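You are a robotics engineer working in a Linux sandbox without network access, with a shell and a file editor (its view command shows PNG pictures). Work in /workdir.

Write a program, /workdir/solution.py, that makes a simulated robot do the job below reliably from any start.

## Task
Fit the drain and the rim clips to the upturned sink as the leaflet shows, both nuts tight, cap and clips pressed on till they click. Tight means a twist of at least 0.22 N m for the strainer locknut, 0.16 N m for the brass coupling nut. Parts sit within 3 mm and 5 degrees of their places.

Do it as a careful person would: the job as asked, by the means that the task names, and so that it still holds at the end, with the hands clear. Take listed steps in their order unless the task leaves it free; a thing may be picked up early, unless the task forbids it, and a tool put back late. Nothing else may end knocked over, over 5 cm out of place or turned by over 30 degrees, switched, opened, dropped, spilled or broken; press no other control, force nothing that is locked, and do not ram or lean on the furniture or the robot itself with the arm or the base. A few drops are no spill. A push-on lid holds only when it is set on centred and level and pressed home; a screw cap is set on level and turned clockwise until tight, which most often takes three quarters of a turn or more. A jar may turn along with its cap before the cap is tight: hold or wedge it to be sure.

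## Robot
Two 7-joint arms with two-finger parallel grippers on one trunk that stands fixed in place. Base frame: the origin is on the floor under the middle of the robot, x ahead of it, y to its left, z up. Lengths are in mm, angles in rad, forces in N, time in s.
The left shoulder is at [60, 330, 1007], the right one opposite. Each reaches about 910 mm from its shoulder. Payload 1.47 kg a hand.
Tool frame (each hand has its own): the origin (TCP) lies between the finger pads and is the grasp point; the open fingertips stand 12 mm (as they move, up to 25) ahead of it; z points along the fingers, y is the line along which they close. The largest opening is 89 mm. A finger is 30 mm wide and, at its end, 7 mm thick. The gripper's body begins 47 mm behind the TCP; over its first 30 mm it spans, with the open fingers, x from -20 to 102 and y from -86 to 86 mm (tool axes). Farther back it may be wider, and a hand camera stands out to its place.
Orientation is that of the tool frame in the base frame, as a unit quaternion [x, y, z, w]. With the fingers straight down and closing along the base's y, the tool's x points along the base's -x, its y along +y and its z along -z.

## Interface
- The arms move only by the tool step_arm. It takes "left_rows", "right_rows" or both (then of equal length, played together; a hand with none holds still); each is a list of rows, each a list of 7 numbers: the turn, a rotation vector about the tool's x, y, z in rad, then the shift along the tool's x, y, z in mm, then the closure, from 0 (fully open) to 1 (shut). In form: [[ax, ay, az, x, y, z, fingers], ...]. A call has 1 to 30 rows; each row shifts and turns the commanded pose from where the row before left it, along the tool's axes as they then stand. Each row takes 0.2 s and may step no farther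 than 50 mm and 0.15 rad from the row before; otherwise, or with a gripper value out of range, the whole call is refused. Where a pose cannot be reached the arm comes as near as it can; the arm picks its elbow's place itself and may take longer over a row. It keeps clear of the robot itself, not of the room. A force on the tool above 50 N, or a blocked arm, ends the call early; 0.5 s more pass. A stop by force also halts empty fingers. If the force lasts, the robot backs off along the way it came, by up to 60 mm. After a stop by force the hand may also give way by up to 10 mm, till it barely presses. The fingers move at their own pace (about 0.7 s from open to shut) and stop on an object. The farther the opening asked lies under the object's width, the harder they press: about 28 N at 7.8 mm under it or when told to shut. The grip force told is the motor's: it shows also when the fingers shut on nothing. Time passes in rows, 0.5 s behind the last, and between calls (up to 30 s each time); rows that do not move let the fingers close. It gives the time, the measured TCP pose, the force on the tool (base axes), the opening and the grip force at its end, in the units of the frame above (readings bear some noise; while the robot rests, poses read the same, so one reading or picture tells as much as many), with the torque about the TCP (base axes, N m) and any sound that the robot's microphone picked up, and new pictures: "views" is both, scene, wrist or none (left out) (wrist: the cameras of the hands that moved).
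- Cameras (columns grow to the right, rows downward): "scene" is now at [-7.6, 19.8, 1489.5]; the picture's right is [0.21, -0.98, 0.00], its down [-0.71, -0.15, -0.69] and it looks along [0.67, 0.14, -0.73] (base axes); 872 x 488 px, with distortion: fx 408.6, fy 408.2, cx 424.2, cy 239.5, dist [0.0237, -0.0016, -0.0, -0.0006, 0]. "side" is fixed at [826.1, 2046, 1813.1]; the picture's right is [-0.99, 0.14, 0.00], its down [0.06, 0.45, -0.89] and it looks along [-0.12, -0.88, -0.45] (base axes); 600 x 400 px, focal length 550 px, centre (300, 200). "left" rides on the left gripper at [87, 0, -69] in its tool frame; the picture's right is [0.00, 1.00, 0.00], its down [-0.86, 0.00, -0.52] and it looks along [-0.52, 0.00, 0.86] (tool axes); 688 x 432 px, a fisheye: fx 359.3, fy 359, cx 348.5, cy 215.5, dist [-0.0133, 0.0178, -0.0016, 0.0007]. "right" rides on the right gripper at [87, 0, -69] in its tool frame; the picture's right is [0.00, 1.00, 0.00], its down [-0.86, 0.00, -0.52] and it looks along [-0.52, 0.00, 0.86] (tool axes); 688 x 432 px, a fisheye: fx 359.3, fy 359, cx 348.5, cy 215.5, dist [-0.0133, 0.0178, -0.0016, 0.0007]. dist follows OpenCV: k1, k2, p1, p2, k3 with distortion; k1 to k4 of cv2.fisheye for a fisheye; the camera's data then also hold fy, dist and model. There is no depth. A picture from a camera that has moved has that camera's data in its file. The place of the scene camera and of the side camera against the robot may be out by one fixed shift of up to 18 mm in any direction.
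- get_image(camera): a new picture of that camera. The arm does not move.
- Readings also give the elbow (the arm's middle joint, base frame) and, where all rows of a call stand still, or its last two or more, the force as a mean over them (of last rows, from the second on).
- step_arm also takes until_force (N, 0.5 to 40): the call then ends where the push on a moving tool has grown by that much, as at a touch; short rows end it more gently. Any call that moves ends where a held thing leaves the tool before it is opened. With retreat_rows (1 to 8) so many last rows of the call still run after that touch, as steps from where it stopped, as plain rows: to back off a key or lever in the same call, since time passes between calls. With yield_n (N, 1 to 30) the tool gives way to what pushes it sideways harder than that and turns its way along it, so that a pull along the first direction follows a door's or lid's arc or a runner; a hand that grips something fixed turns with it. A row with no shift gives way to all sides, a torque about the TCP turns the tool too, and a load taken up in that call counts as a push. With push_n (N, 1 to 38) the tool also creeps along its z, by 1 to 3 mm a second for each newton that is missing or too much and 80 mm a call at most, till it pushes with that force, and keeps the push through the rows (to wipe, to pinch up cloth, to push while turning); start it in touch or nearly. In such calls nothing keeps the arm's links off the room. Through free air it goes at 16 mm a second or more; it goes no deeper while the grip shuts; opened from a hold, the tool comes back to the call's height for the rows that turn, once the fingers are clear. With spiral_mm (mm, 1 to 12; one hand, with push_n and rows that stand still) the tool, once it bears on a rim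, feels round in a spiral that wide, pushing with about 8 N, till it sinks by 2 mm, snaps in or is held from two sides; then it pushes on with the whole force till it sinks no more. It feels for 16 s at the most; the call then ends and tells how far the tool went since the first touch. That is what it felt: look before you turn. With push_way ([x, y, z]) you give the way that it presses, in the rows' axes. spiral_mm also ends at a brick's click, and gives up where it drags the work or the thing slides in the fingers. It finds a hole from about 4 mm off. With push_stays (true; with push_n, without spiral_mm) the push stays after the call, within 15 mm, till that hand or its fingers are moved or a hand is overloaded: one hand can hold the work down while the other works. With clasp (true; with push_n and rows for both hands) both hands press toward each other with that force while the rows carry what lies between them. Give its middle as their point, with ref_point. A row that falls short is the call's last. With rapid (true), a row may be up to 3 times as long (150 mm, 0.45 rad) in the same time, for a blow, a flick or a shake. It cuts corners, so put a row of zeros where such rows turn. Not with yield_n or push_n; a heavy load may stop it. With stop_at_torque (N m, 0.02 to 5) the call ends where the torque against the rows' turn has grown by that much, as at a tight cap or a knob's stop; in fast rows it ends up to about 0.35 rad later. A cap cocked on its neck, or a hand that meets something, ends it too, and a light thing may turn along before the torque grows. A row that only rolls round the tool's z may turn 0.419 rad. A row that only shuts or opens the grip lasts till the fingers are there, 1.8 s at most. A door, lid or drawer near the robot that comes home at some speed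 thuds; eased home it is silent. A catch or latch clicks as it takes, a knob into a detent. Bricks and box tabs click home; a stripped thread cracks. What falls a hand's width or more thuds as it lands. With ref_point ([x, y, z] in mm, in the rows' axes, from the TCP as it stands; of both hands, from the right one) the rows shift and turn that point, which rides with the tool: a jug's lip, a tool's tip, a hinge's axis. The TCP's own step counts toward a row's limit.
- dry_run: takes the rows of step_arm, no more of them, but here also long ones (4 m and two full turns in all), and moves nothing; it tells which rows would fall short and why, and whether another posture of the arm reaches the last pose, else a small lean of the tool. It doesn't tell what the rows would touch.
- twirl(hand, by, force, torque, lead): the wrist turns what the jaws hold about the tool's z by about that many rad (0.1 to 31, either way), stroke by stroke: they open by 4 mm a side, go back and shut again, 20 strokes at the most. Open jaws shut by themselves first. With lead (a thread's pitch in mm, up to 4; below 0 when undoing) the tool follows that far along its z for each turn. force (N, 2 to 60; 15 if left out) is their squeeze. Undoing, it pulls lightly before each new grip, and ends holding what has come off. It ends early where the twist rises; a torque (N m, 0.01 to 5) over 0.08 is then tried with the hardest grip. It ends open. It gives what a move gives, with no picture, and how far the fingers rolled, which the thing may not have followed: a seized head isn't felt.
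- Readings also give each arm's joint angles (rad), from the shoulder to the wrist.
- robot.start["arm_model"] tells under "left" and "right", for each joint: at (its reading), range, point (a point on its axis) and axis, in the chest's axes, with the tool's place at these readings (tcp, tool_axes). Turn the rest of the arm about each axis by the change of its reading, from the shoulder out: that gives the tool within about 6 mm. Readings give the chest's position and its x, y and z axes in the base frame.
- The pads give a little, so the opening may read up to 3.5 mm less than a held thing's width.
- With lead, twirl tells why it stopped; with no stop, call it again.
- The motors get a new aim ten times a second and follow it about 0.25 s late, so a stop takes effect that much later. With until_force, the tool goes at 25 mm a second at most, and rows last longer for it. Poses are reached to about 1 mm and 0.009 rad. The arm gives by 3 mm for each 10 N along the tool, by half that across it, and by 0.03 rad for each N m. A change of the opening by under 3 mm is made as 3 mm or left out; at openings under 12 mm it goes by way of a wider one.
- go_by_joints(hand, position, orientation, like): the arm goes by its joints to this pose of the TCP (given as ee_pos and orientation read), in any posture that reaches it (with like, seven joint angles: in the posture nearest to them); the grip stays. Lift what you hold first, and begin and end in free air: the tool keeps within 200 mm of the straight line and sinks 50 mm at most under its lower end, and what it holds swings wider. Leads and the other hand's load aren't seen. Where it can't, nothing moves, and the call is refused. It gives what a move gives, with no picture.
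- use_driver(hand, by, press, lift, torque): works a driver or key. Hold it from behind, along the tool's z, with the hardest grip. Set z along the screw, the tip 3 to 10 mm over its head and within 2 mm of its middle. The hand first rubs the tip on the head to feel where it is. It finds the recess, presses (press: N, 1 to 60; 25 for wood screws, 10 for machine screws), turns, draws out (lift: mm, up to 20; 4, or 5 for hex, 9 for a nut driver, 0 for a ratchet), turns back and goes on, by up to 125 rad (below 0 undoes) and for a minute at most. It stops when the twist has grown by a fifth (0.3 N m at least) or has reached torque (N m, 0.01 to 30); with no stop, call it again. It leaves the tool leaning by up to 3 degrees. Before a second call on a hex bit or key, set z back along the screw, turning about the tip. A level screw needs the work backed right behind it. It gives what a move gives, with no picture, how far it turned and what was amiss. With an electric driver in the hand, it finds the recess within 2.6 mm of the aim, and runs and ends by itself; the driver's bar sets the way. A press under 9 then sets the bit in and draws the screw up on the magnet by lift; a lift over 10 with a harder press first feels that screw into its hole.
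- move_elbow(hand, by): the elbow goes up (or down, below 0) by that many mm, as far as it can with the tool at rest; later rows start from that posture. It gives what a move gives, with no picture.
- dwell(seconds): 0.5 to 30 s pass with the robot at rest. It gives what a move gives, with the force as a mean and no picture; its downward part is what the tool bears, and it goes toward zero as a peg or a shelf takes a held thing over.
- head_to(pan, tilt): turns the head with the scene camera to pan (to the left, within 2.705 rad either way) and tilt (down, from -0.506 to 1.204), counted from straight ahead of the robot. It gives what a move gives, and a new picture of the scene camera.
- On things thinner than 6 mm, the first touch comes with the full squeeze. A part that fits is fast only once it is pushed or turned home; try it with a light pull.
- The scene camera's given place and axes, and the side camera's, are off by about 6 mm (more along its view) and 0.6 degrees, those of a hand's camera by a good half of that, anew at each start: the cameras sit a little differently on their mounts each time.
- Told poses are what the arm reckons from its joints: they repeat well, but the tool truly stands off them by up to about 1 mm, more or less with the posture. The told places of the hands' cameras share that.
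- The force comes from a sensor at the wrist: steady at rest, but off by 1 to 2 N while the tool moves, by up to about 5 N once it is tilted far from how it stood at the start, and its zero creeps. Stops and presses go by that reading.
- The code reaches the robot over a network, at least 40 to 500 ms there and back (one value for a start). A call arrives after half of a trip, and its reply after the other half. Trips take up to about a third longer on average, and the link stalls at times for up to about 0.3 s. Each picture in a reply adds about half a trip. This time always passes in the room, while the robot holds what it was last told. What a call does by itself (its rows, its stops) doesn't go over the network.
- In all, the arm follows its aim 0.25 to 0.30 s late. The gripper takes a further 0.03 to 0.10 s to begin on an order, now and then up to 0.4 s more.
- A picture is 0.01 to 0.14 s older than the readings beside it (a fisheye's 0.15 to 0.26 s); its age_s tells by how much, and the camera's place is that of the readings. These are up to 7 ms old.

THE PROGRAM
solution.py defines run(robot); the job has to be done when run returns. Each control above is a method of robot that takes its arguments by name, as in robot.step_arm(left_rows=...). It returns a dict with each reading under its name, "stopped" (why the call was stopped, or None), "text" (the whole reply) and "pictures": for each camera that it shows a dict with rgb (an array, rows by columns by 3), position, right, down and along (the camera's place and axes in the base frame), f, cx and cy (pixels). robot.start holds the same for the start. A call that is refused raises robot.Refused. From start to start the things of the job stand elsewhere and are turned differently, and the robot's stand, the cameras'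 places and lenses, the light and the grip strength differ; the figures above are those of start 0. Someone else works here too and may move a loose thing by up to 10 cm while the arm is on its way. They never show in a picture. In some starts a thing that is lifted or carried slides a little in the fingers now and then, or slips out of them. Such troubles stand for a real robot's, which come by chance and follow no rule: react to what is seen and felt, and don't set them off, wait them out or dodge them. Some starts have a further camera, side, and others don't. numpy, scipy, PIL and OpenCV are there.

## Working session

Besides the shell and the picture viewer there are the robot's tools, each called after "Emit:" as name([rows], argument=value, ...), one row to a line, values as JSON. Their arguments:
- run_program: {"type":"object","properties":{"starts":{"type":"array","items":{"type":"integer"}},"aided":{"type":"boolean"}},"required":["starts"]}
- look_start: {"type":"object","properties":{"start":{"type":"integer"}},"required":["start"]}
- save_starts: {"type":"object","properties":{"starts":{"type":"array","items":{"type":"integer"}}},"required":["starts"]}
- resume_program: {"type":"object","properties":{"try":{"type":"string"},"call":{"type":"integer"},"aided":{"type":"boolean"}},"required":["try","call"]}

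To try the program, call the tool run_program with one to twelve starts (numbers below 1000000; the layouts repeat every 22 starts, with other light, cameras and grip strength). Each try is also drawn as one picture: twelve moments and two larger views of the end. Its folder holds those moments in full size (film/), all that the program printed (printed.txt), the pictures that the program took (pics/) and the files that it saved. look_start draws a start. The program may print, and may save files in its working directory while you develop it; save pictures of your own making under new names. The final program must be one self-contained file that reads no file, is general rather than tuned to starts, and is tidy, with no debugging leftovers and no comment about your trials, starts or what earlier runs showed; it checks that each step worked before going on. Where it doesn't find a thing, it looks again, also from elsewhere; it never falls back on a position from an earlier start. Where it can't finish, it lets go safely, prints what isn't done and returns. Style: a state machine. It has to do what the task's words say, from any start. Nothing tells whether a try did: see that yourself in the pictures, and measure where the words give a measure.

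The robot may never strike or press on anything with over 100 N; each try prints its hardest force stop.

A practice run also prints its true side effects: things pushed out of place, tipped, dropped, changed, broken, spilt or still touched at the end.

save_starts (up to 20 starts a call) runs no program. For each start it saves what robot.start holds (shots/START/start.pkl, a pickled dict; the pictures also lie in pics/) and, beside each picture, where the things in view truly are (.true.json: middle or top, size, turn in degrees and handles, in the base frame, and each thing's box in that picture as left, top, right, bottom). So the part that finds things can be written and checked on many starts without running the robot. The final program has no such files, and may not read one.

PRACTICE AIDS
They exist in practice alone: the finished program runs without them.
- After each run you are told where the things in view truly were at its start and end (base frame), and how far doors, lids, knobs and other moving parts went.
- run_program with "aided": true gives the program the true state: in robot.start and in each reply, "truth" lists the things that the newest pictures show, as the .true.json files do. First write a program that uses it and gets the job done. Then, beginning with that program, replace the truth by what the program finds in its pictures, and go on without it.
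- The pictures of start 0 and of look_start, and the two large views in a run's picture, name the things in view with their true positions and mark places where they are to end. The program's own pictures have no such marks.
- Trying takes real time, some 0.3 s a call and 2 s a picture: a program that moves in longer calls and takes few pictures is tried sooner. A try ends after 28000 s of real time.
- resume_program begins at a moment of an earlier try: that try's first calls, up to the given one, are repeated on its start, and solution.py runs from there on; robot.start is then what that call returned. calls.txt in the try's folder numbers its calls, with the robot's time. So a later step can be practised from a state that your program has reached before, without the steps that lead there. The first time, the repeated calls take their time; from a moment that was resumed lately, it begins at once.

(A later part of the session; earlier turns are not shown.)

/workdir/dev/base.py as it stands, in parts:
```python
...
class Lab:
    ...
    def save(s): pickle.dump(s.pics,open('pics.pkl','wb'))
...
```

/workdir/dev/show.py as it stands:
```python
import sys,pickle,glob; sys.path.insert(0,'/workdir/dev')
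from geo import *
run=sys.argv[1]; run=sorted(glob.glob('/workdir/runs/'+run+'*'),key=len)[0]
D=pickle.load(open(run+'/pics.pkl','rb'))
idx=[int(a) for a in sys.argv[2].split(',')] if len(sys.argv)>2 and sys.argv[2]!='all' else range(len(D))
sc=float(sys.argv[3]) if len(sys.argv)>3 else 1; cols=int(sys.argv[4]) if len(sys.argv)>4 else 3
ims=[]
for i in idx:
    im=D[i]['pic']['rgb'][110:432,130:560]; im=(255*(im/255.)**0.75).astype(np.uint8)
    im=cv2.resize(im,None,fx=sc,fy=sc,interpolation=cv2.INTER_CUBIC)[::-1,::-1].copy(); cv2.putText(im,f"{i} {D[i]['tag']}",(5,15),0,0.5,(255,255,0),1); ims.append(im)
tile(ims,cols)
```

Emit:
run_program(starts=[0,2,3,4,7,15,1], aided=true)

```text
start 0: the program ran to its end; ended at 45 s after 27 calls; force stops 0; side effects: none; picture: runs/009_start0/film.png
truly, at the start (base frame, mm): rubber drain gasket middle [590.0, 345.0, 762.0], turned -90.0 degrees; fiber friction ring middle [590.0, 437.0, 761.0], turned -90.0 degrees; flanged tailpiece washer middle [685.0, 437.0, 766.0], turned -90.0 degrees; chrome tailpiece middle [764.0, -78.0, 789.0], turned -62.0 degrees; strainer locknut middle [685.0, 345.0, 766.0], turned -90.0 degrees; brass coupling nut middle [590.0, -177.0, 760.0], turned -90.0 degrees; pipe dust cap middle [590.0, -85.0, 760.0], turned -90.0 degrees; sink rim clip middle [779.0, 425.0, 759.0], turned -31.0 degrees; sink rim clip middle [570.0, 562.0, 759.0], turned 90.0 degrees; sink rim clip middle [705.0, -292.0, 759.0], turned -113.0 degrees; sink rim clip middle [765.0, -134.0, 759.0], turned 110.0 degrees; upturned bar sink middle [710.0, 130.0, 824.0], turned -90.0 degrees; sink kit board middle [710.0, 130.0, 750.0], turned -90.0 degrees
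truly, at the end (base frame, mm): rubber drain gasket middle [710.0, 131.0, 874.0], turned -89.0 degrees; fiber friction ring middle [590.0, 437.0, 761.0], turned -90.0 degrees; flanged tailpiece washer middle [685.0, 437.0, 766.0], turned -90.0 degrees; chrome tailpiece middle [764.0, -78.0, 789.0], turned -62.0 degrees; strainer locknut middle [685.0, 345.0, 766.0], turned -90.0 degrees; brass coupling nut middle [590.0, -177.0, 760.0], turned -90.0 degrees; pipe dust cap middle [590.0, -85.0, 760.0], turned -90.0 degrees; sink rim clip middle [779.0, 425.0, 759.0], turned -31.0 degrees; sink rim clip middle [570.0, 562.0, 759.0], turned 90.0 degrees; sink rim clip middle [705.0, -292.0, 759.0], turned -113.0 degrees; sink rim clip middle [765.0, -134.0, 759.0], turned 110.0 degrees; upturned bar sink middle [710.0, 130.0, 824.0], turned -90.0 degrees; sink kit board middle [710.0, 130.0, 750.0], turned -90.0 degrees; sink leaflet middle [1008.0, 103.0, 873.0], turned -92.0 degrees
jgo l p [540.6 344.6 950.2] e [ 0.6 -0.4  0.2] [4. 4. 2.] f [-0.1 -0.1 -0.5] t [ 0.02 -0.02  0.  ] gap 88.8 ff 0.1  T 4.0
   fine 2 [-0.4 -0.2 -0.5]
down l p [590.2 371.  786.4] e [-0.3  0.1  0.5] [2. 4. 2.] f [-0.2  0.1 -0.2] t [-0.01 -0.03  0.  ] gap 20.1 ff 0.1  T 16.1
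gripped l p [590.2 371.  786.4] e [-0.3  0.1  0.5] [2. 4. 2.] f [-0.3  0.2 -0.1] t [-0.02 -0.04  0.  ] gap 8.2 ff 27.8  T 19.1
lift6 l p [589.8 370.9 791.9] e [ 0.   0.1 -0. ] [2. 4. 2.] f [-0.2 -0.3 -0.5] t [ 0.05 -0.03 -0.01] gap 8.2 ff 27.9  T 22.6
    truth rubber drain gasket [590.0, 346.0, 768.0] -89.0 0 [766.0, 770.0]
lift30 l p [589.6 371.1 815.7] e [-0.2  0.3 -0.2] [4. 4. 2.] f [-0.1  0.  -0.4] t [ 0.   -0.01 -0.01] gap 8.2 ff 27.8  T 26.4
    truth rubber drain gasket [590.0, 346.0, 792.0] -89.0 0 [790.0, 794.0]
over l p [709.1 156.7 945.8] e [-0.7  0.9 -0.1] [4. 2. 4.] f [-0.3 -0.1 -0.7] t [ 0.01 -0.04  0.  ] gap 8.2 ff 28.3  T 34.3
    truth rubber drain gasket [710.0, 131.0, 921.0] -89.0 0 [919.0, 924.0]
on l p [709.2 155.4 923.1] e [-0.4  0.8 -0.8] [4. 4. 4.] f [-0.3 -0.2 -0.3] t [ 0.03 -0.05  0.  ] gap 8.2 ff 27.4  T 39.2
    truth rubber drain gasket [710.0, 130.0, 899.0] -89.0 0 [897.0, 901.0]
open l p [709.2 155.4 923.2] e [-0.4  0.8 -0.7] [4. 2. 4.] f [-0.3  0.1 -0.2] t [-0.01 -0.05  0.  ] gap 20.5 ff 0.1  T 42.2
    truth rubber drain gasket [710.0, 131.0, 874.0] -89.0 4 [869.0, 878.0]
left l p [708.7 156.  948. ] e [-0.5  0.6 -0.2] [4. 2. 4.] f [-0.4 -0.1 -0.3] t [ 0.01 -0.05  0.  ] gap 20.5 ff 0.0  T 45.1
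    truth rubber drain gasket [710.0, 131.0, 874.0] -89.0 4 [869.0, 878.0]

start 2: the program ran to its end; ended at 46 s after 27 calls; force stops 0; side effects: none; picture: runs/009_start2/film.png
truly, at the start (base frame, mm): rubber drain gasket middle [590.0, 345.0, 762.0], turned -90.0 degrees; fiber friction ring middle [590.0, 437.0, 761.0], turned -90.0 degrees; flanged tailpiece washer middle [685.0, 437.0, 766.0], turned -90.0 degrees; chrome tailpiece middle [770.0, -162.0, 789.0], turned -123.0 degrees; strainer locknut middle [685.0, 345.0, 766.0], turned -90.0 degrees; brass coupling nut middle [590.0, -177.0, 760.0], turned -90.0 degrees; pipe dust cap middle [590.0, -85.0, 760.0], turned -90.0 degrees; sink rim clip middle [762.0, 379.0, 759.0], turned 12.0 degrees; sink rim clip middle [750.0, 426.0, 759.0], turned -44.0 degrees; sink rim clip middle [677.0, -278.0, 759.0], turned -16.0 degrees; sink rim clip middle [703.0, -178.0, 759.0], turned 124.0 degrees; upturned bar sink middle [710.0, 130.0, 824.0], turned -90.0 degrees
truly, at the end (base frame, mm): rubber drain gasket middle [709.0, 130.0, 873.0], turned -90.0 degrees; fiber friction ring middle [590.0, 437.0, 761.0], turned -90.0 degrees; flanged tailpiece washer middle [685.0, 437.0, 766.0], turned -90.0 degrees; chrome tailpiece middle [770.0, -162.0, 789.0], turned -123.0 degrees; strainer locknut middle [685.0, 345.0, 766.0], turned -90.0 degrees; brass coupling nut middle [590.0, -177.0, 760.0], turned -90.0 degrees; pipe dust cap middle [590.0, -85.0, 760.0], turned -90.0 degrees; sink rim clip middle [762.0, 379.0, 759.0], turned 12.0 degrees; sink rim clip middle [750.0, 426.0, 759.0], turned -44.0 degrees; sink rim clip middle [677.0, -278.0, 759.0], turned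 -16.0 degrees; sink rim clip middle [703.0, -178.0, 759.0], turned 124.0 degrees; upturned bar sink middle [710.0, 130.0, 824.0], turned -90.0 degrees; sink kit board middle [710.0, 130.0, 750.0], turned -90.0 degrees; sink leaflet middle [1040.0, 145.0, 873.0], turned -86.0 degrees
jgo l p [540.2 345.7 949.7] e [ 0.2  0.7 -0.3] [ 2.  2. -2.] f [ 0.2  0.2 -0.2] t [-0.04  0.02  0.02] gap 88.9 ff 0.1  T 3.9
   fine 2 [0.5 0.1 0.1]
down l p [589.3 344.7 785.6] e [-0.8  0.1 -0.5] [ 2. -4. -4.] f [-0.1  0.4  0.4] t [-0.06 -0.02  0.01] gap 17.6 ff 0.1  T 16.1
gripped l p [589.3 344.7 785.6] e [-0.8  0.1 -0.5] [ 2. -4. -4.] f [-0.1  0.3  0.4] t [-0.05 -0.03  0.01] gap 32.3 ff 0.0  T 19.2
lift6 l p [589.  344.7 790.9] e [-0.8 -0.1 -0.8] [ 2. -4. -4.] f [-0.1  0.3  0. ] t [-0.05  0.    0.01] gap 32.3 ff 0.0  T 22.7
    truth rubber drain gasket [590.0, 345.0, 768.0] -90.0 1 [765.0, 770.0]
lift30 l p [589.4 345.  815.3] e [-0.4  0.2 -0.4] [ 2. -4. -4.] f [ 0.3 -0.2 -0.4] t [0.03 0.05 0.01] gap 32.3 ff 0.0  T 26.6
    truth rubber drain gasket [590.0, 345.0, 792.0] -90.0 1 [789.0, 794.0]
over l p [708.9 130.5 944.7] e [-0.9  0.7 -1. ] [ 2. -4. -4.] f [-0.1  0.4  0.1] t [-0.05 -0.01  0.01] gap 32.3 ff 0.0  T 34.5
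    truth rubber drain gasket [709.0, 130.0, 922.0] -90.0 1 [919.0, 924.0]
on l p [709.8 130.1 923.3] e [-0.8  0.5 -0.4] [ 2. -4. -4.] f [-0.1  0.   0. ] t [ 0.   -0.03  0.02] gap 32.3 ff 0.2  T 39.5
    truth rubber drain gasket [710.0, 130.0, 900.0] -90.0 1 [898.0, 902.0]
open l p [709.8 130.1 923.3] e [-0.8  0.5 -0.4] [ 2. -4. -4.] f [-0.1  0.1  0.1] t [-0.02 -0.02  0.02] gap 18.0 ff 0.0  T 42.6
    truth rubber drain gasket [709.0, 130.0, 873.0] -90.0 7 [867.0, 879.0]
left l p [708.6 130.5 947.3] e [-1.2  0.4 -1. ] [ 2. -4. -4.] f [-0.1 -0.2 -0.1] t [ 0.02 -0.02  0.02] gap 18.0 ff 0.1  T 45.7
    truth rubber drain gasket [709.0, 130.0, 873.0] -90.0 7 [867.0, 879.0]

start 3: the program ran to its end; ended at 28 s after 17 calls; force stops 0; side effects: none; picture: runs/009_start3/film.png
truly, at the start (base frame, mm): rubber drain gasket middle [590.0, 295.0, 762.0], turned -90.0 degrees; fiber friction ring middle [590.0, 387.0, 761.0], turned -90.0 degrees; flanged tailpiece washer middle [685.0, 387.0, 766.0], turned -90.0 degrees; chrome tailpiece middle [685.0, -135.0, 789.0], turned -90.0 degrees; strainer locknut middle [685.0, 295.0, 766.0], turned -90.0 degrees; brass coupling nut middle [590.0, -227.0, 760.0], turned -90.0 degrees; pipe dust cap middle [769.0, -114.0, 760.0], turned -95.0 degrees; sink rim clip middle [737.0, 474.0, 759.0], turned 35.0 degrees; sink rim clip middle [555.0, 504.0, 759.0], turned 132.0 degrees; sink rim clip middle [762.0, -289.0, 759.0], turned 80.0 degrees; sink rim clip middle [756.0, -177.0, 759.0], turned 154.0 degrees
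truly, at the end (base frame, mm): rubber drain gasket middle [589.0, 295.0, 762.0], turned -90.0 degrees; fiber friction ring middle [590.0, 387.0, 761.0], turned -90.0 degrees; flanged tailpiece washer middle [685.0, 387.0, 766.0], turned -90.0 degrees; chrome tailpiece middle [685.0, -135.0, 789.0], turned -90.0 degrees; strainer locknut middle [685.0, 295.0, 766.0], turned -90.0 degrees; brass coupling nut middle [590.0, -227.0, 760.0], turned -90.0 degrees; pipe dust cap middle [769.0, -114.0, 760.0], turned -95.0 degrees; sink rim clip middle [737.0, 474.0, 759.0], turned 35.0 degrees; sink rim clip middle [555.0, 504.0, 759.0], turned 132.0 degrees; sink rim clip middle [762.0, -289.0, 759.0], turned 80.0 degrees; sink rim clip middle [756.0, -177.0, 759.0], turned 154.0 degrees; upturned bar sink middle [710.0, 80.0, 824.0], turned -90.0 degrees; sink kit board middle [710.0, 80.0, 750.0], turned -90.0 degrees; cabinet leg tube middle [692.0, 122.0, 414.0], turned -90.0 degrees
jgo l p [540.3 295.4 950.8] e [0.3 0.4 0.8] [0. 0. 2.] f [0.1 0.2 0.2] t [-0.03  0.    0.  ] gap 88.7 ff 0.1  T 3.8
   fine 2 [0.4  0.   0.07]
down l p [589.4 294.8 775.5] e [-0.7 -0.3 -0.2] [0. 0. 0.] f [0.1 0.  0. ] t [0.01 0.01 0.  ] gap 70.1 ff 0.1  T 16.5
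gripped l p [590.3 295.  775.4] e [ 0.2 -0.1 -0.3] [0. 0. 0.] f [-0.1  0.1  0.5] t [ 0.    0.   -0.01] gap 52.1 ff 1.0  T 19.8
lift6 l p [589.4 295.  781.9] e [-0.4   0.2   0.33] [0. 0. 0.] f [-0.2  0.2 -0.1] t [-0.03 -0.04  0.  ] gap 52.4 ff 0.8  T 23.3
    truth rubber drain gasket [589.0, 295.0, 762.0] -90.0 0 [760.0, 764.0]
lift30 l p [589.  294.8 806. ] e [-0.8   0.    0.43] [0. 0. 0.] f [-0.1 -0.1 -0.2] t [ 0.02 -0.02  0.  ] gap 52.1 ff 0.0  T 27.1
    truth rubber drain gasket [589.0, 295.0, 762.0] -90.0 0 [760.0, 764.0]

start 4: the program ran to its end; ended at 66 s after 68 calls; force stops 0; side effects: none; picture: runs/009_start4/film.png
truly, at the start (base frame, mm): rubber drain gasket middle [590.0, 345.0, 762.0], turned -90.0 degrees; fiber friction ring middle [590.0, 437.0, 761.0], turned -90.0 degrees; flanged tailpiece washer middle [685.0, 437.0, 766.0], turned -90.0 degrees; chrome tailpiece middle [685.0, -85.0, 789.0], turned -90.0 degrees; strainer locknut middle [685.0, 345.0, 766.0], turned -90.0 degrees; brass coupling nut middle [761.0, -160.0, 760.0], turned 178.0 degrees; pipe dust cap middle [590.0, -85.0, 760.0], turned -90.0 degrees; sink rim clip middle [594.0, 570.0, 754.0], turned 90.0 degrees; sink rim clip middle [638.0, 537.0, 759.0], turned 108.0 degrees; sink rim clip middle [662.0, -258.0, 759.0], turned -91.0 degrees; sink rim clip middle [781.0, -101.0, 759.0], turned -54.0 degrees; upturned bar sink middle [710.0, 130.0, 824.0], turned -90.0 degrees; sink kit board middle [710.0, 130.0, 750.0], turned -90.0 degrees
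truly, at the end (base frame, mm): rubber drain gasket middle [590.0, 345.0, 762.0], turned -90.0 degrees; fiber friction ring middle [590.0, 437.0, 761.0], turned -90.0 degrees; flanged tailpiece washer middle [685.0, 437.0, 766.0], turned -90.0 degrees; chrome tailpiece middle [685.0, -85.0, 789.0], turned -90.0 degrees; strainer locknut middle [685.0, 345.0, 766.0], turned -90.0 degrees; brass coupling nut middle [761.0, -160.0, 760.0], turned 178.0 degrees; pipe dust cap middle [590.0, -85.0, 760.0], turned -90.0 degrees; sink rim clip middle [594.0, 570.0, 754.0], turned 90.0 degrees; sink rim clip middle [638.0, 537.0, 759.0], turned 108.0 degrees; sink rim clip middle [662.0, -258.0, 759.0], turned -91.0 degrees; sink rim clip middle [781.0, -101.0, 759.0], turned -54.0 degrees; upturned bar sink middle [710.0, 130.0, 824.0], turned -90.0 degrees; sink kit board middle [710.0, 130.0, 750.0], turned -90.0 degrees
] t [-0.01 -0.01 -0.01] gap 88.7 ff 0.1  T 4.9
[0.3, 0, 0] e [-0.3  0.3  0.2] [-0.3  0.3  0.2] [-2.  0. -4.] 6.7
[0.3, 0, 0] e [0.3 0.2 0.2] [0.2 0.2 0.1] [-2.  0. -4.] 8.4
[0.3, 0, 0] e [-0.1  0.2  0.1] [-0.1  0.2  0.1] [-2.  0. -4.] 10.1
[-0.3, 0, 0] e [0.2 0.2 0.1] [0.2 0.2 0.1] [-2.  0. -4.] 11.8
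[-0.3, 0, 0] e [0.5 0.2 0.1] [0.5 0.2 0.1] [-2.  0. -4.] 13.6
[-0.3, 0, 0] e [-0.2 -0.1 -0.1] [-0.1  0.  -0.1] [-2.  0. -4.] 15.3
[0, 0.5, 0] e [-0.1 -0.5 -0.1] [-0.1 -0.5 -0.1] [-2.  0. -4.] 17.0
[0, 0.5, 0] e [-0.4  0.1  0.1] [-0.3 -0.1  0.2] [-2.  0. -4.] 18.8
[0, -0.5, 0] e [-0.3  0.4  0.1] [-0.3  0.4  0.1] [-2.  0. -4.] 20.5
[0, -0.5, 0] e [-0.3 -0.1  0. ] [-0.3  0.   0. ] [-2.  0. -4.] 22.2
[0, 0, -2] e [-0.2  0.  -0.1] [-0.1  0.1  0.1] [-2.  0. -4.] 24.0
[0, 0, 2] e [0.  0.  0.3] [-0.1  0.   0.1] [-2.  0. -4.] 25.7
[0, 0, -10] e [0.1 0.  0.4] [-0.1  0.   0.3] [-2.  0. -4.] 27.5
[0, 0, 10] e [-0.5  0.  -0.4] [-0.1 -0.1  0. ] [-2.  0. -4.] 29.2
[20, 0, 0] e [ 0.1 -0.2 -0.2] [-0.1 -0.2  0. ] [-2.  0. -4.] 30.9
[-20, 0, 0] e [-0.3 -0.1 -0.7] [ 0.  -0.1 -0.2] [-2.  0. -4.] 32.7
jgo r p [639.6   0.3 980.1] e [-0.4  0.3  0.1] [-1.02 -2.52 -2.24] f [-0.3 -0.2  0.6] t [-0.03  0.05 -0.03] gap 88.7 ff 0.0  T 37.2
at r p [639.7   0.3 980.3] e [-0.3  0.3  0.3] [-1.95 -2.9  -0.64] f [-0.2 -0.3  0.6] t [-0.03  0.05 -0.02] gap 88.7 ff 0.0  T 38.2
[0.3, 0, 0] e [-0.6  0.3  0.3] [-0.6  0.2  0.2] [-1.95 -2.9  -0.64] 40.0
[0.3, 0, 0] e [0.1 0.4 0.1] [0.3 0.3 0.3] [-1.95 -2.9  -0.64] 41.7
[0.3, 0, 0] e [0.  0.4 0.3] [0.  0.3 0.3] [-1.95 -2.9  -0.64] 43.4
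[-0.3, 0, 0] e [0.3 0.3 0.3] [0.3 0.4 0.2] [-1.95 -2.9  -0.64] 45.2
[-0.3, 0, 0] e [-0.3  0.3  0.2] [-0.4  0.4  0. ] [-1.95 -2.9  -0.64] 46.9
[-0.3, 0, 0] e [-0.1  0.4  0. ] [-0.1  0.4  0.1] [-1.95 -2.9  -0.64] 48.6
[0, 0.5, 0] e [-0.1 -0.1  0. ] [-0.1 -0.1  0.1] [-1.95 -2.9  -0.64] 50.4
[0, 0.5, 0] e [-0.3  0.2  0.1] [-0.3  0.1  0. ] [-1.95 -2.9  -0.64] 52.1
[0, -0.5, 0] e [-0.3  0.6  0. ] [ 0.  -0.5  0.1] [-1.95 -2.9  -0.64] 53.8
[0, -0.5, 0] e [ 0.  -0.1  0.1] [ 0.  -0.   0.1] [-1.95 -2.9  -0.64] 55.5
[0, 0, -2] e [ 0.   0.  -0.3] [-0.1  0.1  0. ] [-1.95 -2.9  -0.64] 57.3
[0, 0, 2] e [-0.1  0.6  0.5] [0.  0.3 0.2] [-1.95 -2.9  -0.64] 59.0
[0, 0, -10] e [0.3 0.1 0.1] [ 0.4 -0.1  0. ] [-1.95 -2.9  -0.64] 60.8
[0, 0, 10] e [-0.6  0.3 -0.4] [ 0.  -0.2  0. ] [-1.95 -2.9  -0.64] 62.5
[20, 0, 0] e [-0.2  0.4  0.4] [-0.5  0.4  0.4] [-1.95 -2.9  -0.64] 64.4
[-20, 0, 0] e [ 0.6 -0.8 -0.1] [-0.1 -0.3  0. ] [-1.95 -2.9  -0.64] 66.2

start 7: the program ran to its end; ended at 80 s after 55 calls; force stops 0; side effects: none; picture: runs/009_start7/film.png
truly, at the start (base frame, mm): rubber drain gasket middle [590.0, 345.0, 762.0], turned -90.0 degrees; fiber friction ring middle [590.0, 437.0, 761.0], turned -90.0 degrees; flanged tailpiece washer middle [685.0, 437.0, 766.0], turned -90.0 degrees; chrome tailpiece middle [761.0, -115.0, 789.0], turned 142.0 degrees; strainer locknut middle [685.0, 345.0, 766.0], turned -90.0 degrees; brass coupling nut middle [590.0, -177.0, 760.0], turned -90.0 degrees; pipe dust cap middle [590.0, -85.0, 760.0], turned -90.0 degrees; sink rim clip middle [732.0, 426.0, 759.0], turned -159.0 degrees; sink rim clip middle [698.0, 561.0, 759.0], turned 101.0 degrees; sink rim clip middle [751.0, -214.0, 759.0], turned 168.0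 degrees; sink rim clip middle [685.0, -177.0, 773.0], turned -90.0 degrees; upturned bar sink middle [710.0, 130.0, 824.0], turned -90.0 degrees
truly, at the end (base frame, mm): rubber drain gasket middle [590.0, 345.0, 762.0], turned -90.0 degrees; fiber friction ring middle [590.0, 437.0, 761.0], turned -90.0 degrees; flanged tailpiece washer middle [685.0, 437.0, 766.0], turned -90.0 degrees; chrome tailpiece middle [761.0, -115.0, 789.0], turned 142.0 degrees; strainer locknut middle [685.0, 345.0, 766.0], turned -90.0 degrees; brass coupling nut middle [590.0, -177.0, 760.0], turned -90.0 degrees; pipe dust cap middle [590.0, -85.0, 760.0], turned -90.0 degrees; sink rim clip middle [733.0, 426.0, 759.0], turned -159.0 degrees; sink rim clip middle [698.0, 561.0, 759.0], turned 101.0 degrees; sink rim clip middle [751.0, -214.0, 759.0], turned 168.0 degrees; sink rim clip middle [652.0, -4.0, 776.0], turned -89.0 degrees; upturned bar sink middle [711.0, 131.0, 824.0], turned -90.0 degrees; sink kit board middle [710.0, 130.0, 750.0], turned -90.0 degrees; sink leaflet middle [1055.0, 148.0, 873.0], turned -93.0 degrees
 -3.86  1.04] f [ 0.  -0.6 -0.2] t [0.04 0.01 0.01] gap 28.0 ff 28.0 STOP T 33.0
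   bottom [650.8  -4.4 765.8]
tap r p [650.6 -26.9 793.2] e [0.2 0.5 5.9] [ 1.62 -2.45 -1.41] f [ 0.2 -0.1  0.7] t [-0.01  0.01  0.  ] gap 28.0 ff 27.6 STOP T 35.9
   bottom [650.6  -3.  767.2]
tap r p [650.3 -28.7 792.4] e [-0.1  0.1  5.1] [ 1.62 -2.45 -1.41] f [-0.1 -0.3 -0.2] t [ 0.04 -0.01 -0.01] gap 28.0 ff 27.9  T 38.7
   bottom [650.3  -4.8 766.4]
push r p [650.3 -28.7 782.5] e [-0.1  0.1 15.2] [ 1.62 -2.45 -1.41] f [-0.6  0.   0.7] t [-0.01 -0.01 -0.02] gap 28.0 ff 28.3 STOP T 41.5
   bottom [650.3  -4.8 756.5]
push r p [650.4 -28.8 782.3] e [ 0. -0. 35.] [10.58 -5.47  6.65] f [-1.  -0.4  1.1] t [-0.01  0.   -0.02] gap 28.0 ff 27.7 STOP T 43.4
   bottom [650.4  -4.9 756.3]
push r p [650.8 -28.7 782.3] e [ 0.4  0.1 55. ] [ 9.15 -5.47  6.64] f [-0.6  0.1  0.8] t [0.06 0.01 0.  ] gap 28.0 ff 27.7 STOP T 46.0
   bottom [650.8  -4.8 756.3]
    > heard: snap
push r p [651.5 -28.1 780.6] e [ 1.1  0.7 73.3] [22.49 -5.14 11.73] f [-11.   -7.8  29.9] t [0.4  0.36 0.26] gap 28.0 ff 27.5  T 49.5
   bottom [651.5  -4.2 754.6]
pushed r p [651.5 -28.  780.6] e [ 1.1  0.8 73.3] [22.49 -5.14 11.73] f [-10.7  -7.7  30. ] t [0.38 0.36 0.28] gap 28.0 ff 28.2  T 50.7
    truth sink rim clip [652.0, -4.0, 776.0] -89.0 0 [755.0, 797.0]
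left r p [651.5 -27.2 879.4] e [ 0.1  0.8 53.9] [ 2.84 -0.19  3.16] f [ 0.  -0.1  0.1] t [0. 0. 0.] gap 45.2 ff 0.1  T 55.6
   fine 2 [ 0.    0.55 -0.38]
tips r p [650.  -18.8 827.7] e [ 0.1  -0.1  54.23] [ 4.07 -1.41  2.45] f [ 0.1 -0.1  0. ] t [0.01 0.01 0.01] gap 0.0 ff 22.7  T 65.1
press r p [650.7 -18.5 821.8] e [ 0.8   0.2  68.33] [ 2.84 -0.19  3.16] f [0.  0.1 0.7] t [-0.01 -0.01 -0.02] gap 0.0 ff 22.2 STOP T 67.2
   top [650.7   -4.25 796.48]
press r p [650.7 -18.8 821.8] e [ 0.8  -0.1  88.33] [ 2.84 -0.19  3.16] f [ 0.1 -0.2  0.8] t [ 0.   -0.01  0.  ] gap 0.0 ff 21.8 STOP T 69.2
   top [650.7   -4.55 796.48]
press r p [650.9 -18.7 821.8] e [  1.     0.   108.33] [ 2.84 -0.19  3.16] f [-0.3 -0.5  0.9] t [ 0.05 -0.01 -0.02] gap 0.0 ff 21.4 STOP T 72.0
   top [650.9   -4.45 796.48]
press r p [651.4 -18.5 821.5] e [  1.5    0.2  128.03] [21.27 -7.4   7.16] f [-12.1 -10.   31.2] t [0.21 0.3  0.04] gap 0.0 ff 22.4  T 75.5
   top [651.4   -4.25 796.18]
end r p [651.4 -18.4 955.7] e [  0.    0.1 109.2] [-0.31  0.52  1.93] f [-0.2 -0.4  0. ] t [ 0.03 -0.01 -0.02] gap 88.8 ff 0.0  T 80.0
    truth upturned bar sink [711.0, 131.0, 824.0] -90.0 0 [752.0, 897.0]

start 15: the program ran to its end; ended at 61 s after 40 calls; force stops 0; side effects: none; picture: runs/009_start15/film.png
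truly, at the start (base frame, mm): rubber drain gasket middle [590.0, 345.0, 762.0], turned -90.0 degrees; fiber friction ring middle [590.0, 437.0, 761.0], turned -90.0 degrees; flanged tailpiece washer middle [685.0, 437.0, 766.0], turned -90.0 degrees; chrome tailpiece middle [685.0, -85.0, 789.0], turned -90.0 degrees; strainer locknut middle [685.0, 345.0, 766.0], turned -90.0 degrees; brass coupling nut middle [590.0, -177.0, 760.0], turned -90.0 degrees; pipe dust cap middle [746.0, -173.0, 760.0], turned -153.0 degrees; sink rim clip middle [559.0, 540.0, 759.0], turned -88.0 degrees; sink rim clip middle [754.0, 336.0, 759.0], turned -178.0 degrees; sink rim clip middle [628.0, -248.0, 759.0], turned 114.0 degrees; sink rim clip middle [685.0, -177.0, 773.0], turned -90.0 degrees; upturned bar sink middle [710.0, 130.0, 824.0], turned -90.0 degrees
truly, at the end (base frame, mm): rubber drain gasket middle [590.0, 345.0, 762.0], turned -90.0 degrees; fiber friction ring middle [590.0, 437.0, 761.0], turned -90.0 degrees; flanged tailpiece washer middle [685.0, 437.0, 766.0], turned -90.0 degrees; chrome tailpiece middle [680.0, -88.0, 789.0], turned -89.0 degrees; strainer locknut middle [685.0, 345.0, 766.0], turned -90.0 degrees; brass coupling nut middle [590.0, -177.0, 760.0], turned -90.0 degrees; pipe dust cap middle [746.0, -173.0, 760.0], turned -153.0 degrees; sink rim clip middle [559.0, 540.0, 759.0], turned -88.0 degrees; sink rim clip middle [754.0, 336.0, 759.0], turned -178.0 degrees; sink rim clip middle [628.0, -248.0, 759.0], turned 114.0 degrees; sink rim clip middle [770.0, -5.0, 777.0], turned -90.0 degrees; upturned bar sink middle [710.0, 130.0, 824.0], turned -90.0 degrees; sink kit board middle [710.0, 130.0, 750.0], turned -90.0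 degrees; sink leaflet middle [1023.0, 239.0, 873.0], turned -95.0 degrees
f 0.0  T 3.8
   fine 0 [ 0.2 -0.1  0.2]
held r p [ 684.8 -200.8  777.8] e [-0.2  0.1 -0.2] [-0.31 -0.52 -1.93] f [0. 0. 0.] t [ 0.01  0.01 -0.01] gap 27.9 ff 27.9  T 12.8
   fine 0 [ 0.13 -0.1   0.1 ]
over r p [767.6 -27.7 795.9] e [-0.13  0.2  -0.  ] [2.93 0.89 2.55] f [ 0.2 -0.3 -0.3] t [0.04 0.01 0.02] gap 27.9 ff 27.5  T 19.7
    truth sink rim clip [768.0, -4.0, 791.0] -90.0 5 [769.0, 813.0]
tap r p [768.1 -28.2 792.9] e [ 0.37 -0.3   5.  ] [2.93 0.89 2.55] f [-0.1 -0.2 -0.1] t [-0.01  0.   -0.01] gap 27.9 ff 27.8 STOP T 22.2
   bottom [770.37  -4.3  767.  ]
tap r p [767.9 -26.6 793.8] e [0.17 0.6  5.9 ] [2.93 0.89 2.55] f [0.  0.3 0.7] t [-0.01  0.   -0.04] gap 27.9 ff 28.7 STOP T 25.1
   bottom [770.17  -2.7  767.9 ]
tap r p [768.5 -27.9 793.7] e [0.77 0.7  5.8 ] [2.93 0.89 2.55] f [ 0.1  0.1 -0.3] t [0.02 0.01 0.  ] gap 27.9 ff 27.7  T 27.8
   bottom [770.77  -4.   767.8 ]
push r p [768.2 -28.3 782.4] e [ 0.47  0.3  14.5 ] [2.93 0.89 2.55] f [ 0.  -0.3  1.1] t [0.   0.01 0.01] gap 27.9 ff 27.6 STOP T 30.7
   bottom [770.47  -4.4  756.5 ]
pushed r p [768.2 -28.4 782.4] e [ 0.47  0.2  14.5 ] [2.93 0.89 2.55] f [-0.5 -0.2  0.9] t [ 0.01  0.   -0.01] gap 27.9 ff 28.6  T 31.9
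    truth sink rim clip [769.0, -5.0, 778.0] -90.0 5 [755.0, 800.0]
left r p [768.6 -28.  840.7] e [ 0.5  0.4 13.4] [2.93 0.89 2.55] f [0.2 0.  0. ] t [0.01 0.02 0.02] gap 45.1 ff 0.0  T 35.7
    truth sink rim clip [770.0, -5.0, 777.0] -89.0 0 [756.0, 798.0]
   fine 2 [ 0.59  0.15 -0.68]
tips r p [767.2 -18.4 827.9] e [ 0.13  0.5  14.22] [2.93 0.89 2.55] f [-0.1  0.2 -0.3] t [ 0.03 -0.01 -0.03] gap 0.0 ff 22.5  T 45.0
press r p [767.8 -18.4 823.6] e [ 0.73  0.5  29.92] [3.36 1.49 4.5 ] f [-0.5 -0.2  1. ] t [ 0.02 -0.01 -0.03] gap 0.0 ff 22.9 STOP T 47.0
   top [770.01  -4.15 798.38]
press r p [768.3 -18.8 823.7] e [ 1.23  0.1  50.02] [ 7.28 -1.    3.26] f [-0.3 -0.1  1.9] t [0.03 0.02 0.01] gap 0.0 ff 22.8 STOP T 49.7
   top [770.51  -4.55 798.48]
press r p [771.  -18.8 823.8] e [ 3.93  0.1  70.12] [ 21.7  -10.64   6.48] f [-1.2 -0.2  2.6] t [0.06 0.04 0.01] gap 0.0 ff 23.6 STOP T 53.3
   top [773.21  -4.55 798.58]
press r p [774.1 -17.5 824.8] e [ 7.03  1.4  91.12] [ 42.02 -27.17   7.64] f [-7.  -1.5 24.3] t [0.28 0.11 0.09] gap 0.0 ff 22.4  T 56.8
   top [776.31  -3.25 799.58]
end r p [777.6 -19.2 919.2] e [ 3.5 -1.7 69.4] [ 19.91 -13.57   3.05] f [ 0.2 -0.1 -0.1] t [0.03 0.02 0.02] gap 88.9 ff 0.1  T 60.8
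    truth upturned bar sink [710.0, 130.0, 824.0] -90.0 0 [752.0, 897.0]

start 1: the program ran to its end; ended at 366 s after 184 calls; force stops 0; side effects: none; picture: runs/009_start1/film.png
truly, at the start (base frame, mm): rubber drain gasket middle [590.0, 345.0, 762.0], turned -90.0 degrees; fiber friction ring middle [590.0, 437.0, 761.0], turned -90.0 degrees; flanged tailpiece washer middle [685.0, 437.0, 766.0], turned -90.0 degrees; chrome tailpiece middle [685.0, -85.0, 789.0], turned -90.0 degrees; strainer locknut middle [685.0, 345.0, 766.0], turned -90.0 degrees; brass coupling nut middle [590.0, -177.0, 760.0], turned -90.0 degrees; pipe dust cap middle [590.0, -85.0, 760.0], turned -90.0 degrees; sink rim clip middle [686.0, 512.0, 759.0], turned 148.0 degrees; sink rim clip middle [669.0, 540.0, 759.0], turned -41.0 degrees; sink rim clip middle [763.0, -219.0, 759.0], turned -35.0 degrees; sink rim clip middle [762.0, -116.0, 759.0], turned -154.0 degrees
truly, at the end (base frame, mm): rubber drain gasket middle [590.0, 345.0, 762.0], turned -90.0 degrees; fiber friction ring middle [590.0, 437.0, 761.0], turned -90.0 degrees; flanged tailpiece washer middle [711.0, 130.0, 900.0], turned -138.0 degrees; chrome tailpiece middle [711.0, 130.0, 935.0], turned -160.0 degrees; strainer locknut middle [685.0, 345.0, 766.0], turned -90.0 degrees; brass coupling nut middle [711.0, 130.0, 895.0], turned -108.0 degrees; pipe dust cap middle [711.0, 130.0, 969.0], turned -104.0 degrees; sink rim clip middle [686.0, 512.0, 759.0], turned 147.0 degrees; sink rim clip middle [669.0, 540.0, 759.0], turned -40.0 degrees; sink rim clip middle [763.0, -219.0, 759.0], turned -34.0 degrees; sink rim clip middle [762.0, -116.0, 759.0], turned -154.0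 degrees; upturned bar sink middle [711.0, 130.0, 824.0], turned -90.0 degrees; sink kit board middle [710.0, 130.0, 750.0], turned -90.0 degrees
] f [ 2.1  3.2 -1.1] t [-0.43  0.12 -0.29] gap 54.3 ff 24.6  T 301.3
stroke l p [703.  140.4 911.2] e [ 0.  -0.1  0.1] [ 9.72  3.03 -0.19] f [ 0.9  2.3 -1. ] t [-0.28  0.   -0.21] gap 68.0 ff 0.0  T 304.3
    truth flanged tailpiece washer [710.0, 130.0, 900.0] -138.0 0 [894.0, 906.0]
    truth chrome tailpiece [710.0, 130.0, 936.0] -160.0 0 [898.0, 973.0]
    truth brass coupling nut [710.0, 130.0, 895.0] -108.0 0 [886.0, 903.0]
    truth sink rim clip [686.0, 512.0, 759.0] 147.0 90 [752.0, 766.0]
    truth sink rim clip [669.0, 540.0, 759.0] -40.0 90 [752.0, 766.0]
    truth sink rim clip [763.0, -219.0, 759.0] -34.0 90 [752.0, 766.0]
    truth sink rim clip [762.0, -116.0, 759.0] -154.0 90 [752.0, 766.0]
    truth upturned bar sink [710.0, 130.0, 824.0] -90.0 0 [752.0, 897.0]
    truth sink kit board [710.0, 130.0, 750.0] -90.0 0 [740.0, 760.0]
    truth sink leaflet [1053.0, 249.0, 873.0] -87.0 0 [740.0, 1005.0]
   fine 2 [-1.13 -0.55 -2.7 ]
grip r p [584.3 -95.  777.2] e [ 2.42 -0.6  46.5 ] [11.79 -7.47 -4.05] f [-2.9 -3.7 18.6] t [0.15 0.32 0.19] gap 44.5 ff 28.0  T 327.8
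   fine 2 [0.04 0.04 0.  ]
over cap r p [702.1 121.9 996.5] e [ 0.84  0.94 35.3 ] [-2.18  4.79 -1.49] f [-2.   0.5  0.2] t [0.03 0.13 0.11] gap 44.5 ff 27.6  T 344.8
    truth flanged tailpiece washer [710.0, 130.0, 900.0] -138.0 0 [894.0, 906.0]
    truth chrome tailpiece [710.0, 130.0, 936.0] -160.0 0 [898.0, 973.0]
    truth pipe dust cap [711.0, 129.0, 979.0] -105.0 1 [970.0, 988.0]
cap r p [701.9 121.7 987.4] e [ 0.64  0.74 51.2 ] [-1.13  2.26 -1.21] f [-0.4 -0.1  1.1] t [0.03 0.07 0.08] gap 44.5 ff 27.9 STOP T 347.8
cap bottom 966.9
cap r p [702.1 121.8 987.3] e [ 0.84  0.84 76.1 ] [-1.67  0.96  1.05] f [ 0.1 -0.7  1.4] t [0.06 0.08 0.14] gap 44.5 ff 28.2 STOP T 350.5
cap bottom 966.8
cap r p [702.4 122.2 986.7] e [  1.14   1.24 100.5 ] [ 16.27 -23.56   0.29] f [-0.9 -1.1  3.1] t [0.02 0.14 0.11] gap 44.5 ff 27.8 STOP T 355.0
cap bottom 966.2
    > heard: snap
cap r p [702.2 122.7 984.6] e [  0.94   1.74 123.4 ] [ 37.66 -46.64  -2.75] f [-6.1 -4.1 24.3] t [0.26 0.14 0.1 ] gap 44.5 ff 27.8  T 359.3
cap bottom 964.1
cap on r p [702.2 122.2 984.7] e [  0.94   1.24 123.5 ] [ 42.73 -42.68  -1.2 ] f [ 0.6 -0.6  0.6] t [-0.02  0.1   0.12] gap 64.4 ff 0.1  T 363.3
    truth flanged tailpiece washer [711.0, 130.0, 900.0] -138.0 0 [894.0, 906.0]
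    truth chrome tailpiece [711.0, 130.0, 935.0] -160.0 0 [898.0, 973.0]
    truth pipe dust cap [711.0, 130.0, 969.0] -104.0 0 [960.0, 977.0]
```

```bash
cd /workdir; for d in runs/009*; do echo $d; stat -c '%y' $d/printed.txt $d/solution.py; tail -1 $d/calls.txt | cut -c1-100; done
```

```text
runs/009_start0
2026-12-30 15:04:21.486773512 +0000
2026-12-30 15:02:31.158023958 +0000
27 45.1 s step_arm
runs/009_start1
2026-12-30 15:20:03.350807936 +0000
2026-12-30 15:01:58.060574691 +0000
184 366.1 s step_arm
runs/009_start15
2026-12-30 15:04:28.298773761 +0000
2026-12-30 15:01:52.873602350 +0000
40 60.8 s step_arm
runs/009_start2
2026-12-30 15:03:47.510772270 +0000
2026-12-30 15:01:58.067969501 +0000
27 45.7 s step_arm
runs/009_start3
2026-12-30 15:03:05.470770733 +0000
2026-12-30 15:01:58.638189687 +0000
17 27.1 s step_arm
runs/009_start4
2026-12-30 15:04:06.148589606 +0000
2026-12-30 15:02:30.035297655 +0000
68 66.2 s step_arm
runs/009_start7
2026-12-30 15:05:46.582776622 +0000
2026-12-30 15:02:26.977541897 +0000
55 80.0 s step_arm
```

```bash
cd /workdir; grep -v "rim clip\|board\|leaflet" runs/009_start1/printed.txt | cut -c1-175 | sed 's/\[ */[/g; s/  */ /g' | awk 'NR<42 || NR>85' | head -90
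```

```text
jgo l p [560.3 399.9 949.6] e [0.3 -0.1 -0.4] [-2. 0. -2.] f [-0.2 0. 0.2] t [0.02 -0.02 0. ] gap 88.7 ff 0.0 T 4.2
 fine 2 [0.3 0.3 -0.51]
grip l p [684.7 436.7 789.7] e [-0.5 0.5 0.46] [-2. 0. 0.] f [-0.1 0.2 0.2] t [-0.04 -0.02 0.01] gap 32.9 ff 27.4 T 18.3
 fine 2 [0.1 0.6 -0.21]
washer bottom 897.6147078706017
washer left l p [710.3 130.1 952.3] e [0.3 0.1 7.3] [-2. 0. 0.] f [0.1 0.1 -0.2] t [-0.01 0.02 0. ] gap 50.0 ff 0.1 T 41.8
 truth flanged tailpiece washer [711.0, 129.0, 902.0] -90.0 4 [893.0, 910.0]
jgo r p [520.3 -250.2 959.7] e [0.3 -0.2 -0.3] [2. 2. -2.] f [0.1 -0.3 0.3] t [0.05 0.02 0.01] gap 88.7 ff 0.1 T 48.5
 fine 2 [-0.93 -0.35 0. ]
grip r p [680.3 -94.4 811.4] e [0.12 0.6 -0.1 ] [3. 1.76 1.72] f [0. -0.3 0.3] t [0. 0.01 0.01] gap 37.6 ff 27.4 T 67.2
 fine 2 [-0.76 0.24 0.2 ]
over tail r p [702.8 121.8 968.3] e [-0.16 0.34 0.4 ] [-4.2 -0.09 1.73] f [0.5 -0.6 -0.6] t [0.05 0.05 0.11] gap 37.6 ff 27.7 T 84.1
 truth flanged tailpiece washer [710.0, 130.0, 900.0] -91.0 0 [894.0, 906.0]
 truth chrome tailpiece [711.0, 129.0, 946.0] -105.0 0 [908.0, 984.0]
tap r p [702.4 122.4 965.8] e [-0.56 0.94 2.9 ] [-2.6 0.57 2.65] f [0.4 -0.3 1. ] t [-0.01 0.08 0.05] gap 37.6 ff 28.2 STOP T 87.7
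 bottom 906.3 [0.36 0.36]
tap r p [702.9 122.8 965.7] e [-0.46 0.65 2.8 ] [-2.6 0.57 2.65] f [0.6 -0.5 -0.7] t [0.06 0.04 0.11] gap 37.6 ff 27.9 T 90.8
 bottom 906.2 [0.86 0.76]
tail bottom 906.1
tail on r p [702.8 122.5 965.6] e [-0.56 0.35 14.7 ] [1.64 -2.5 1.87] f [0.5 -0.4 0.2] t [0.02 0.06 0.09] gap 57.6 ff 0.0 T 96.7
 truth flanged tailpiece washer [710.0, 130.0, 900.0] -91.0 0 [894.0, 906.0]
 truth chrome tailpiece [712.0, 129.0, 943.0] -105.0 1 [905.0, 981.0]
 fine 2 [-1.53 0.55 -3.8 ]
grip r p [585.2 -188.3 776.4] e [1.52 -1.7 27. ] [15.19 -8.97 5.65] f [-6.1 -3.8 23.2] t [0.07 -0.12 -0.25] gap 54.3 ff 28.2 T 116.6
 fine 2 [-0.36 0.24 0. ]
over nut r p [702.4 121.9 994.5] e [-0.16 0.24 14.6 ] [-1.66 2.84 3.96] f [0.2 -0.4 -1. ] t [0.03 0.03 0.06] gap 54.3 ff 28.1 T 134.0
 truth flanged tailpiece washer [710.0, 130.0, 900.0] -91.0 0 [894.0, 906.0]
 truth chrome tailpiece [712.0, 129.0, 943.0] -105.0 1 [905.0, 981.0]
 truth brass coupling nut [712.0, 130.0, 978.0] -104.0 1 [969.0, 987.0]
nut on r p [702.6 122.7 921.2] e [0.04 1.04 36.3 ] [-1.66 2.84 3.96] f [0.3 -0.2 -0.7] t [-0.02 0.07 0.04] gap 54.7 ff 27.3 T 141.0
nut bottom 902.7
 truth flanged tailpiece washer [711.0, 131.0, 900.0] -98.0 0 [894.0, 906.0]
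 truth chrome tailpiece [713.0, 130.0, 943.0] -112.0 1 [905.0, 981.0]
 truth brass coupling nut [712.0, 131.0, 906.0] -110.0 3 [896.0, 917.0]
jgo l p [621. 162.8 961.1] e [0.52 0.22 0.1 ] [0.87 -1.07 1.61] f [0.9 1.9 -0.8] t [-0.19 -0.02 -0.25] gap 88.7 ff 0.0 T 152.1
back l p [703.7 120.9 912.3] e [0.16 0.12 -0.2 ] [-0.17 -3.2 -1.15] f [0.7 1.1 -0.4] t [-0.04 0.03 0.02] gap 66.9 ff 0.0 T 159.3
grip l p [703.9 120.3 912.4] e [0.36 -0.48 -0.1 ] [-1.7 -4. -2.04] f [1.9 0.1 -0.3] t [-0.07 0. -0.02] gap 54.7 ff 25.8 T 160.7
stroke l p [709.7 141.2 909.7] e [-0.3 -0.06 -2. ] [0.31 -1.93 -0.52] f [-0.6 3.8 -3.7] t [-0.2 0.05 -0.11] gap 54.0 ff 24.9 T 166.1
back l p [703.5 120.9 912.4] e [-0.04 0.12 0.7 ] [-2.08 -1.12 -3.91] f [0.3 0.8 -0.2] t [-0.04 0.03 0.01] gap 67.6 ff 0.0 T 173.2
grip l p [703.1 121.2 912.7] e [-0.44 0.42 1. ] [-0.08 -1.2 -2.23] f [-0.3 1.9 0.1] t [-0.02 0.07 0.02] gap 54.0 ff 25.4 T 174.5
stroke l p [710.3 140.8 912. ] e [0.3 -0.46 1.1 ] [2.24 -1.41 -2.45] f [2.7 3. -0.9] t [-0.22 0.08 -0.16] gap 54.0 ff 24.6 T 179.6
stroke l p [703. 140.4 911.2] e [0. -0.1 0.1] [9.72 3.03 -0.19] f [0.9 2.3 -1. ] t [-0.28 0. -0.21] gap 68.0 ff 0.0 T 304.3
 truth flanged tailpiece washer [710.0, 130.0, 900.0] -138.0 0 [894.0, 906.0]
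 truth chrome tailpiece [710.0, 130.0, 936.0] -160.0 0 [898.0, 973.0]
 truth brass coupling nut [710.0, 130.0, 895.0] -108.0 0 [886.0, 903.0]
 truth upturned bar sink [710.0, 130.0, 824.0] -90.0 0 [752.0, 897.0]
 fine 2 [-1.13 -0.55 -2.7 ]
grip r p [584.3 -95. 777.2] e [2.42 -0.6 46.5 ] [11.79 -7.47 -4.05] f [-2.9 -3.7 18.6] t [0.15 0.32 0.19] gap 44.5 ff 28.0 T 327.8
 fine 2 [0.04 0.04 0. ]
over cap r p [702.1 121.9 996.5] e [0.84 0.94 35.3 ] [-2.18 4.79 -1.49] f [-2. 0.5 0.2] t [0.03 0.13 0.11] gap 44.5 ff 27.6 T 344.8
 truth flanged tailpiece washer [710.0, 130.0, 900.0] -138.0 0 [894.0, 906.0]
 truth chrome tailpiece [710.0, 130.0, 936.0] -160.0 0 [898.0, 973.0]
 truth pipe dust cap [711.0, 129.0, 979.0] -105.0 1 [970.0, 988.0]
cap r p [701.9 121.7 987.4] e [0.64 0.74 51.2 ] [-1.13 2.26 -1.21] f [-0.4 -0.1 1.1] t [0.03 0.07 0.08] gap 44.5 ff 27.9 STOP T 347.8
cap bottom 966.9
cap r p [702.1 121.8 987.3] e [0.84 0.84 76.1 ] [-1.67 0.96 1.05] f [0.1 -0.7 1.4] t [0.06 0.08 0.14] gap 44.5 ff 28.2 STOP T 350.5
cap bottom 966.8
cap r p [702.4 122.2 986.7] e [1.14 1.24 100.5 ] [16.27 -23.56 0.29] f [-0.9 -1.1 3.1] t [0.02 0.14 0.11] gap 44.5 ff 27.8 STOP T 355.0
cap bottom 966.2
 > heard: snap
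cap r p [702.2 122.7 984.6] e [0.94 1.74 123.4 ] [37.66 -46.64 -2.75] f [-6.1 -4.1 24.3] t [0.26 0.14 0.1 ] gap 44.5 ff 27.8 T 359.3
cap bottom 964.1
cap on r p [702.2 122.2 984.7] e [0.94 1.24 123.5 ] [42.73 -42.68 -1.2 ] f [0.6 -0.6 0.6] t [-0.02 0.1 0.12] gap 64.4 ff 0.1 T 363.3
 truth flanged tailpiece washer [711.0, 130.0, 900.0] -138.0 0 [894.0, 906.0]
 truth chrome tailpiece [711.0, 130.0, 935.0] -160.0 0 [898.0, 973.0]
 truth pipe dust cap [711.0, 130.0, 969.0] -104.0 0 [960.0, 977.0]
```

```bash
cd /workdir; python3 dev/show.py 009_start0 1,3,4,5,6,7 1 3; cp /tmp/a.png /tmp/b.png;  python3 dev/show.py 009_start2 1,3,4,5,6,7 1 3; python3 -c "
from PIL import Image
a=Image.open('/tmp/b.png');b=Image.open('/tmp/a.png');c=Image.new('RGB',(a.width,a.height*2));c.paste(a,(0,0));c.paste(b,(0,a.height));c.save('/tmp/a.png')"
```

```text
(no output)
```

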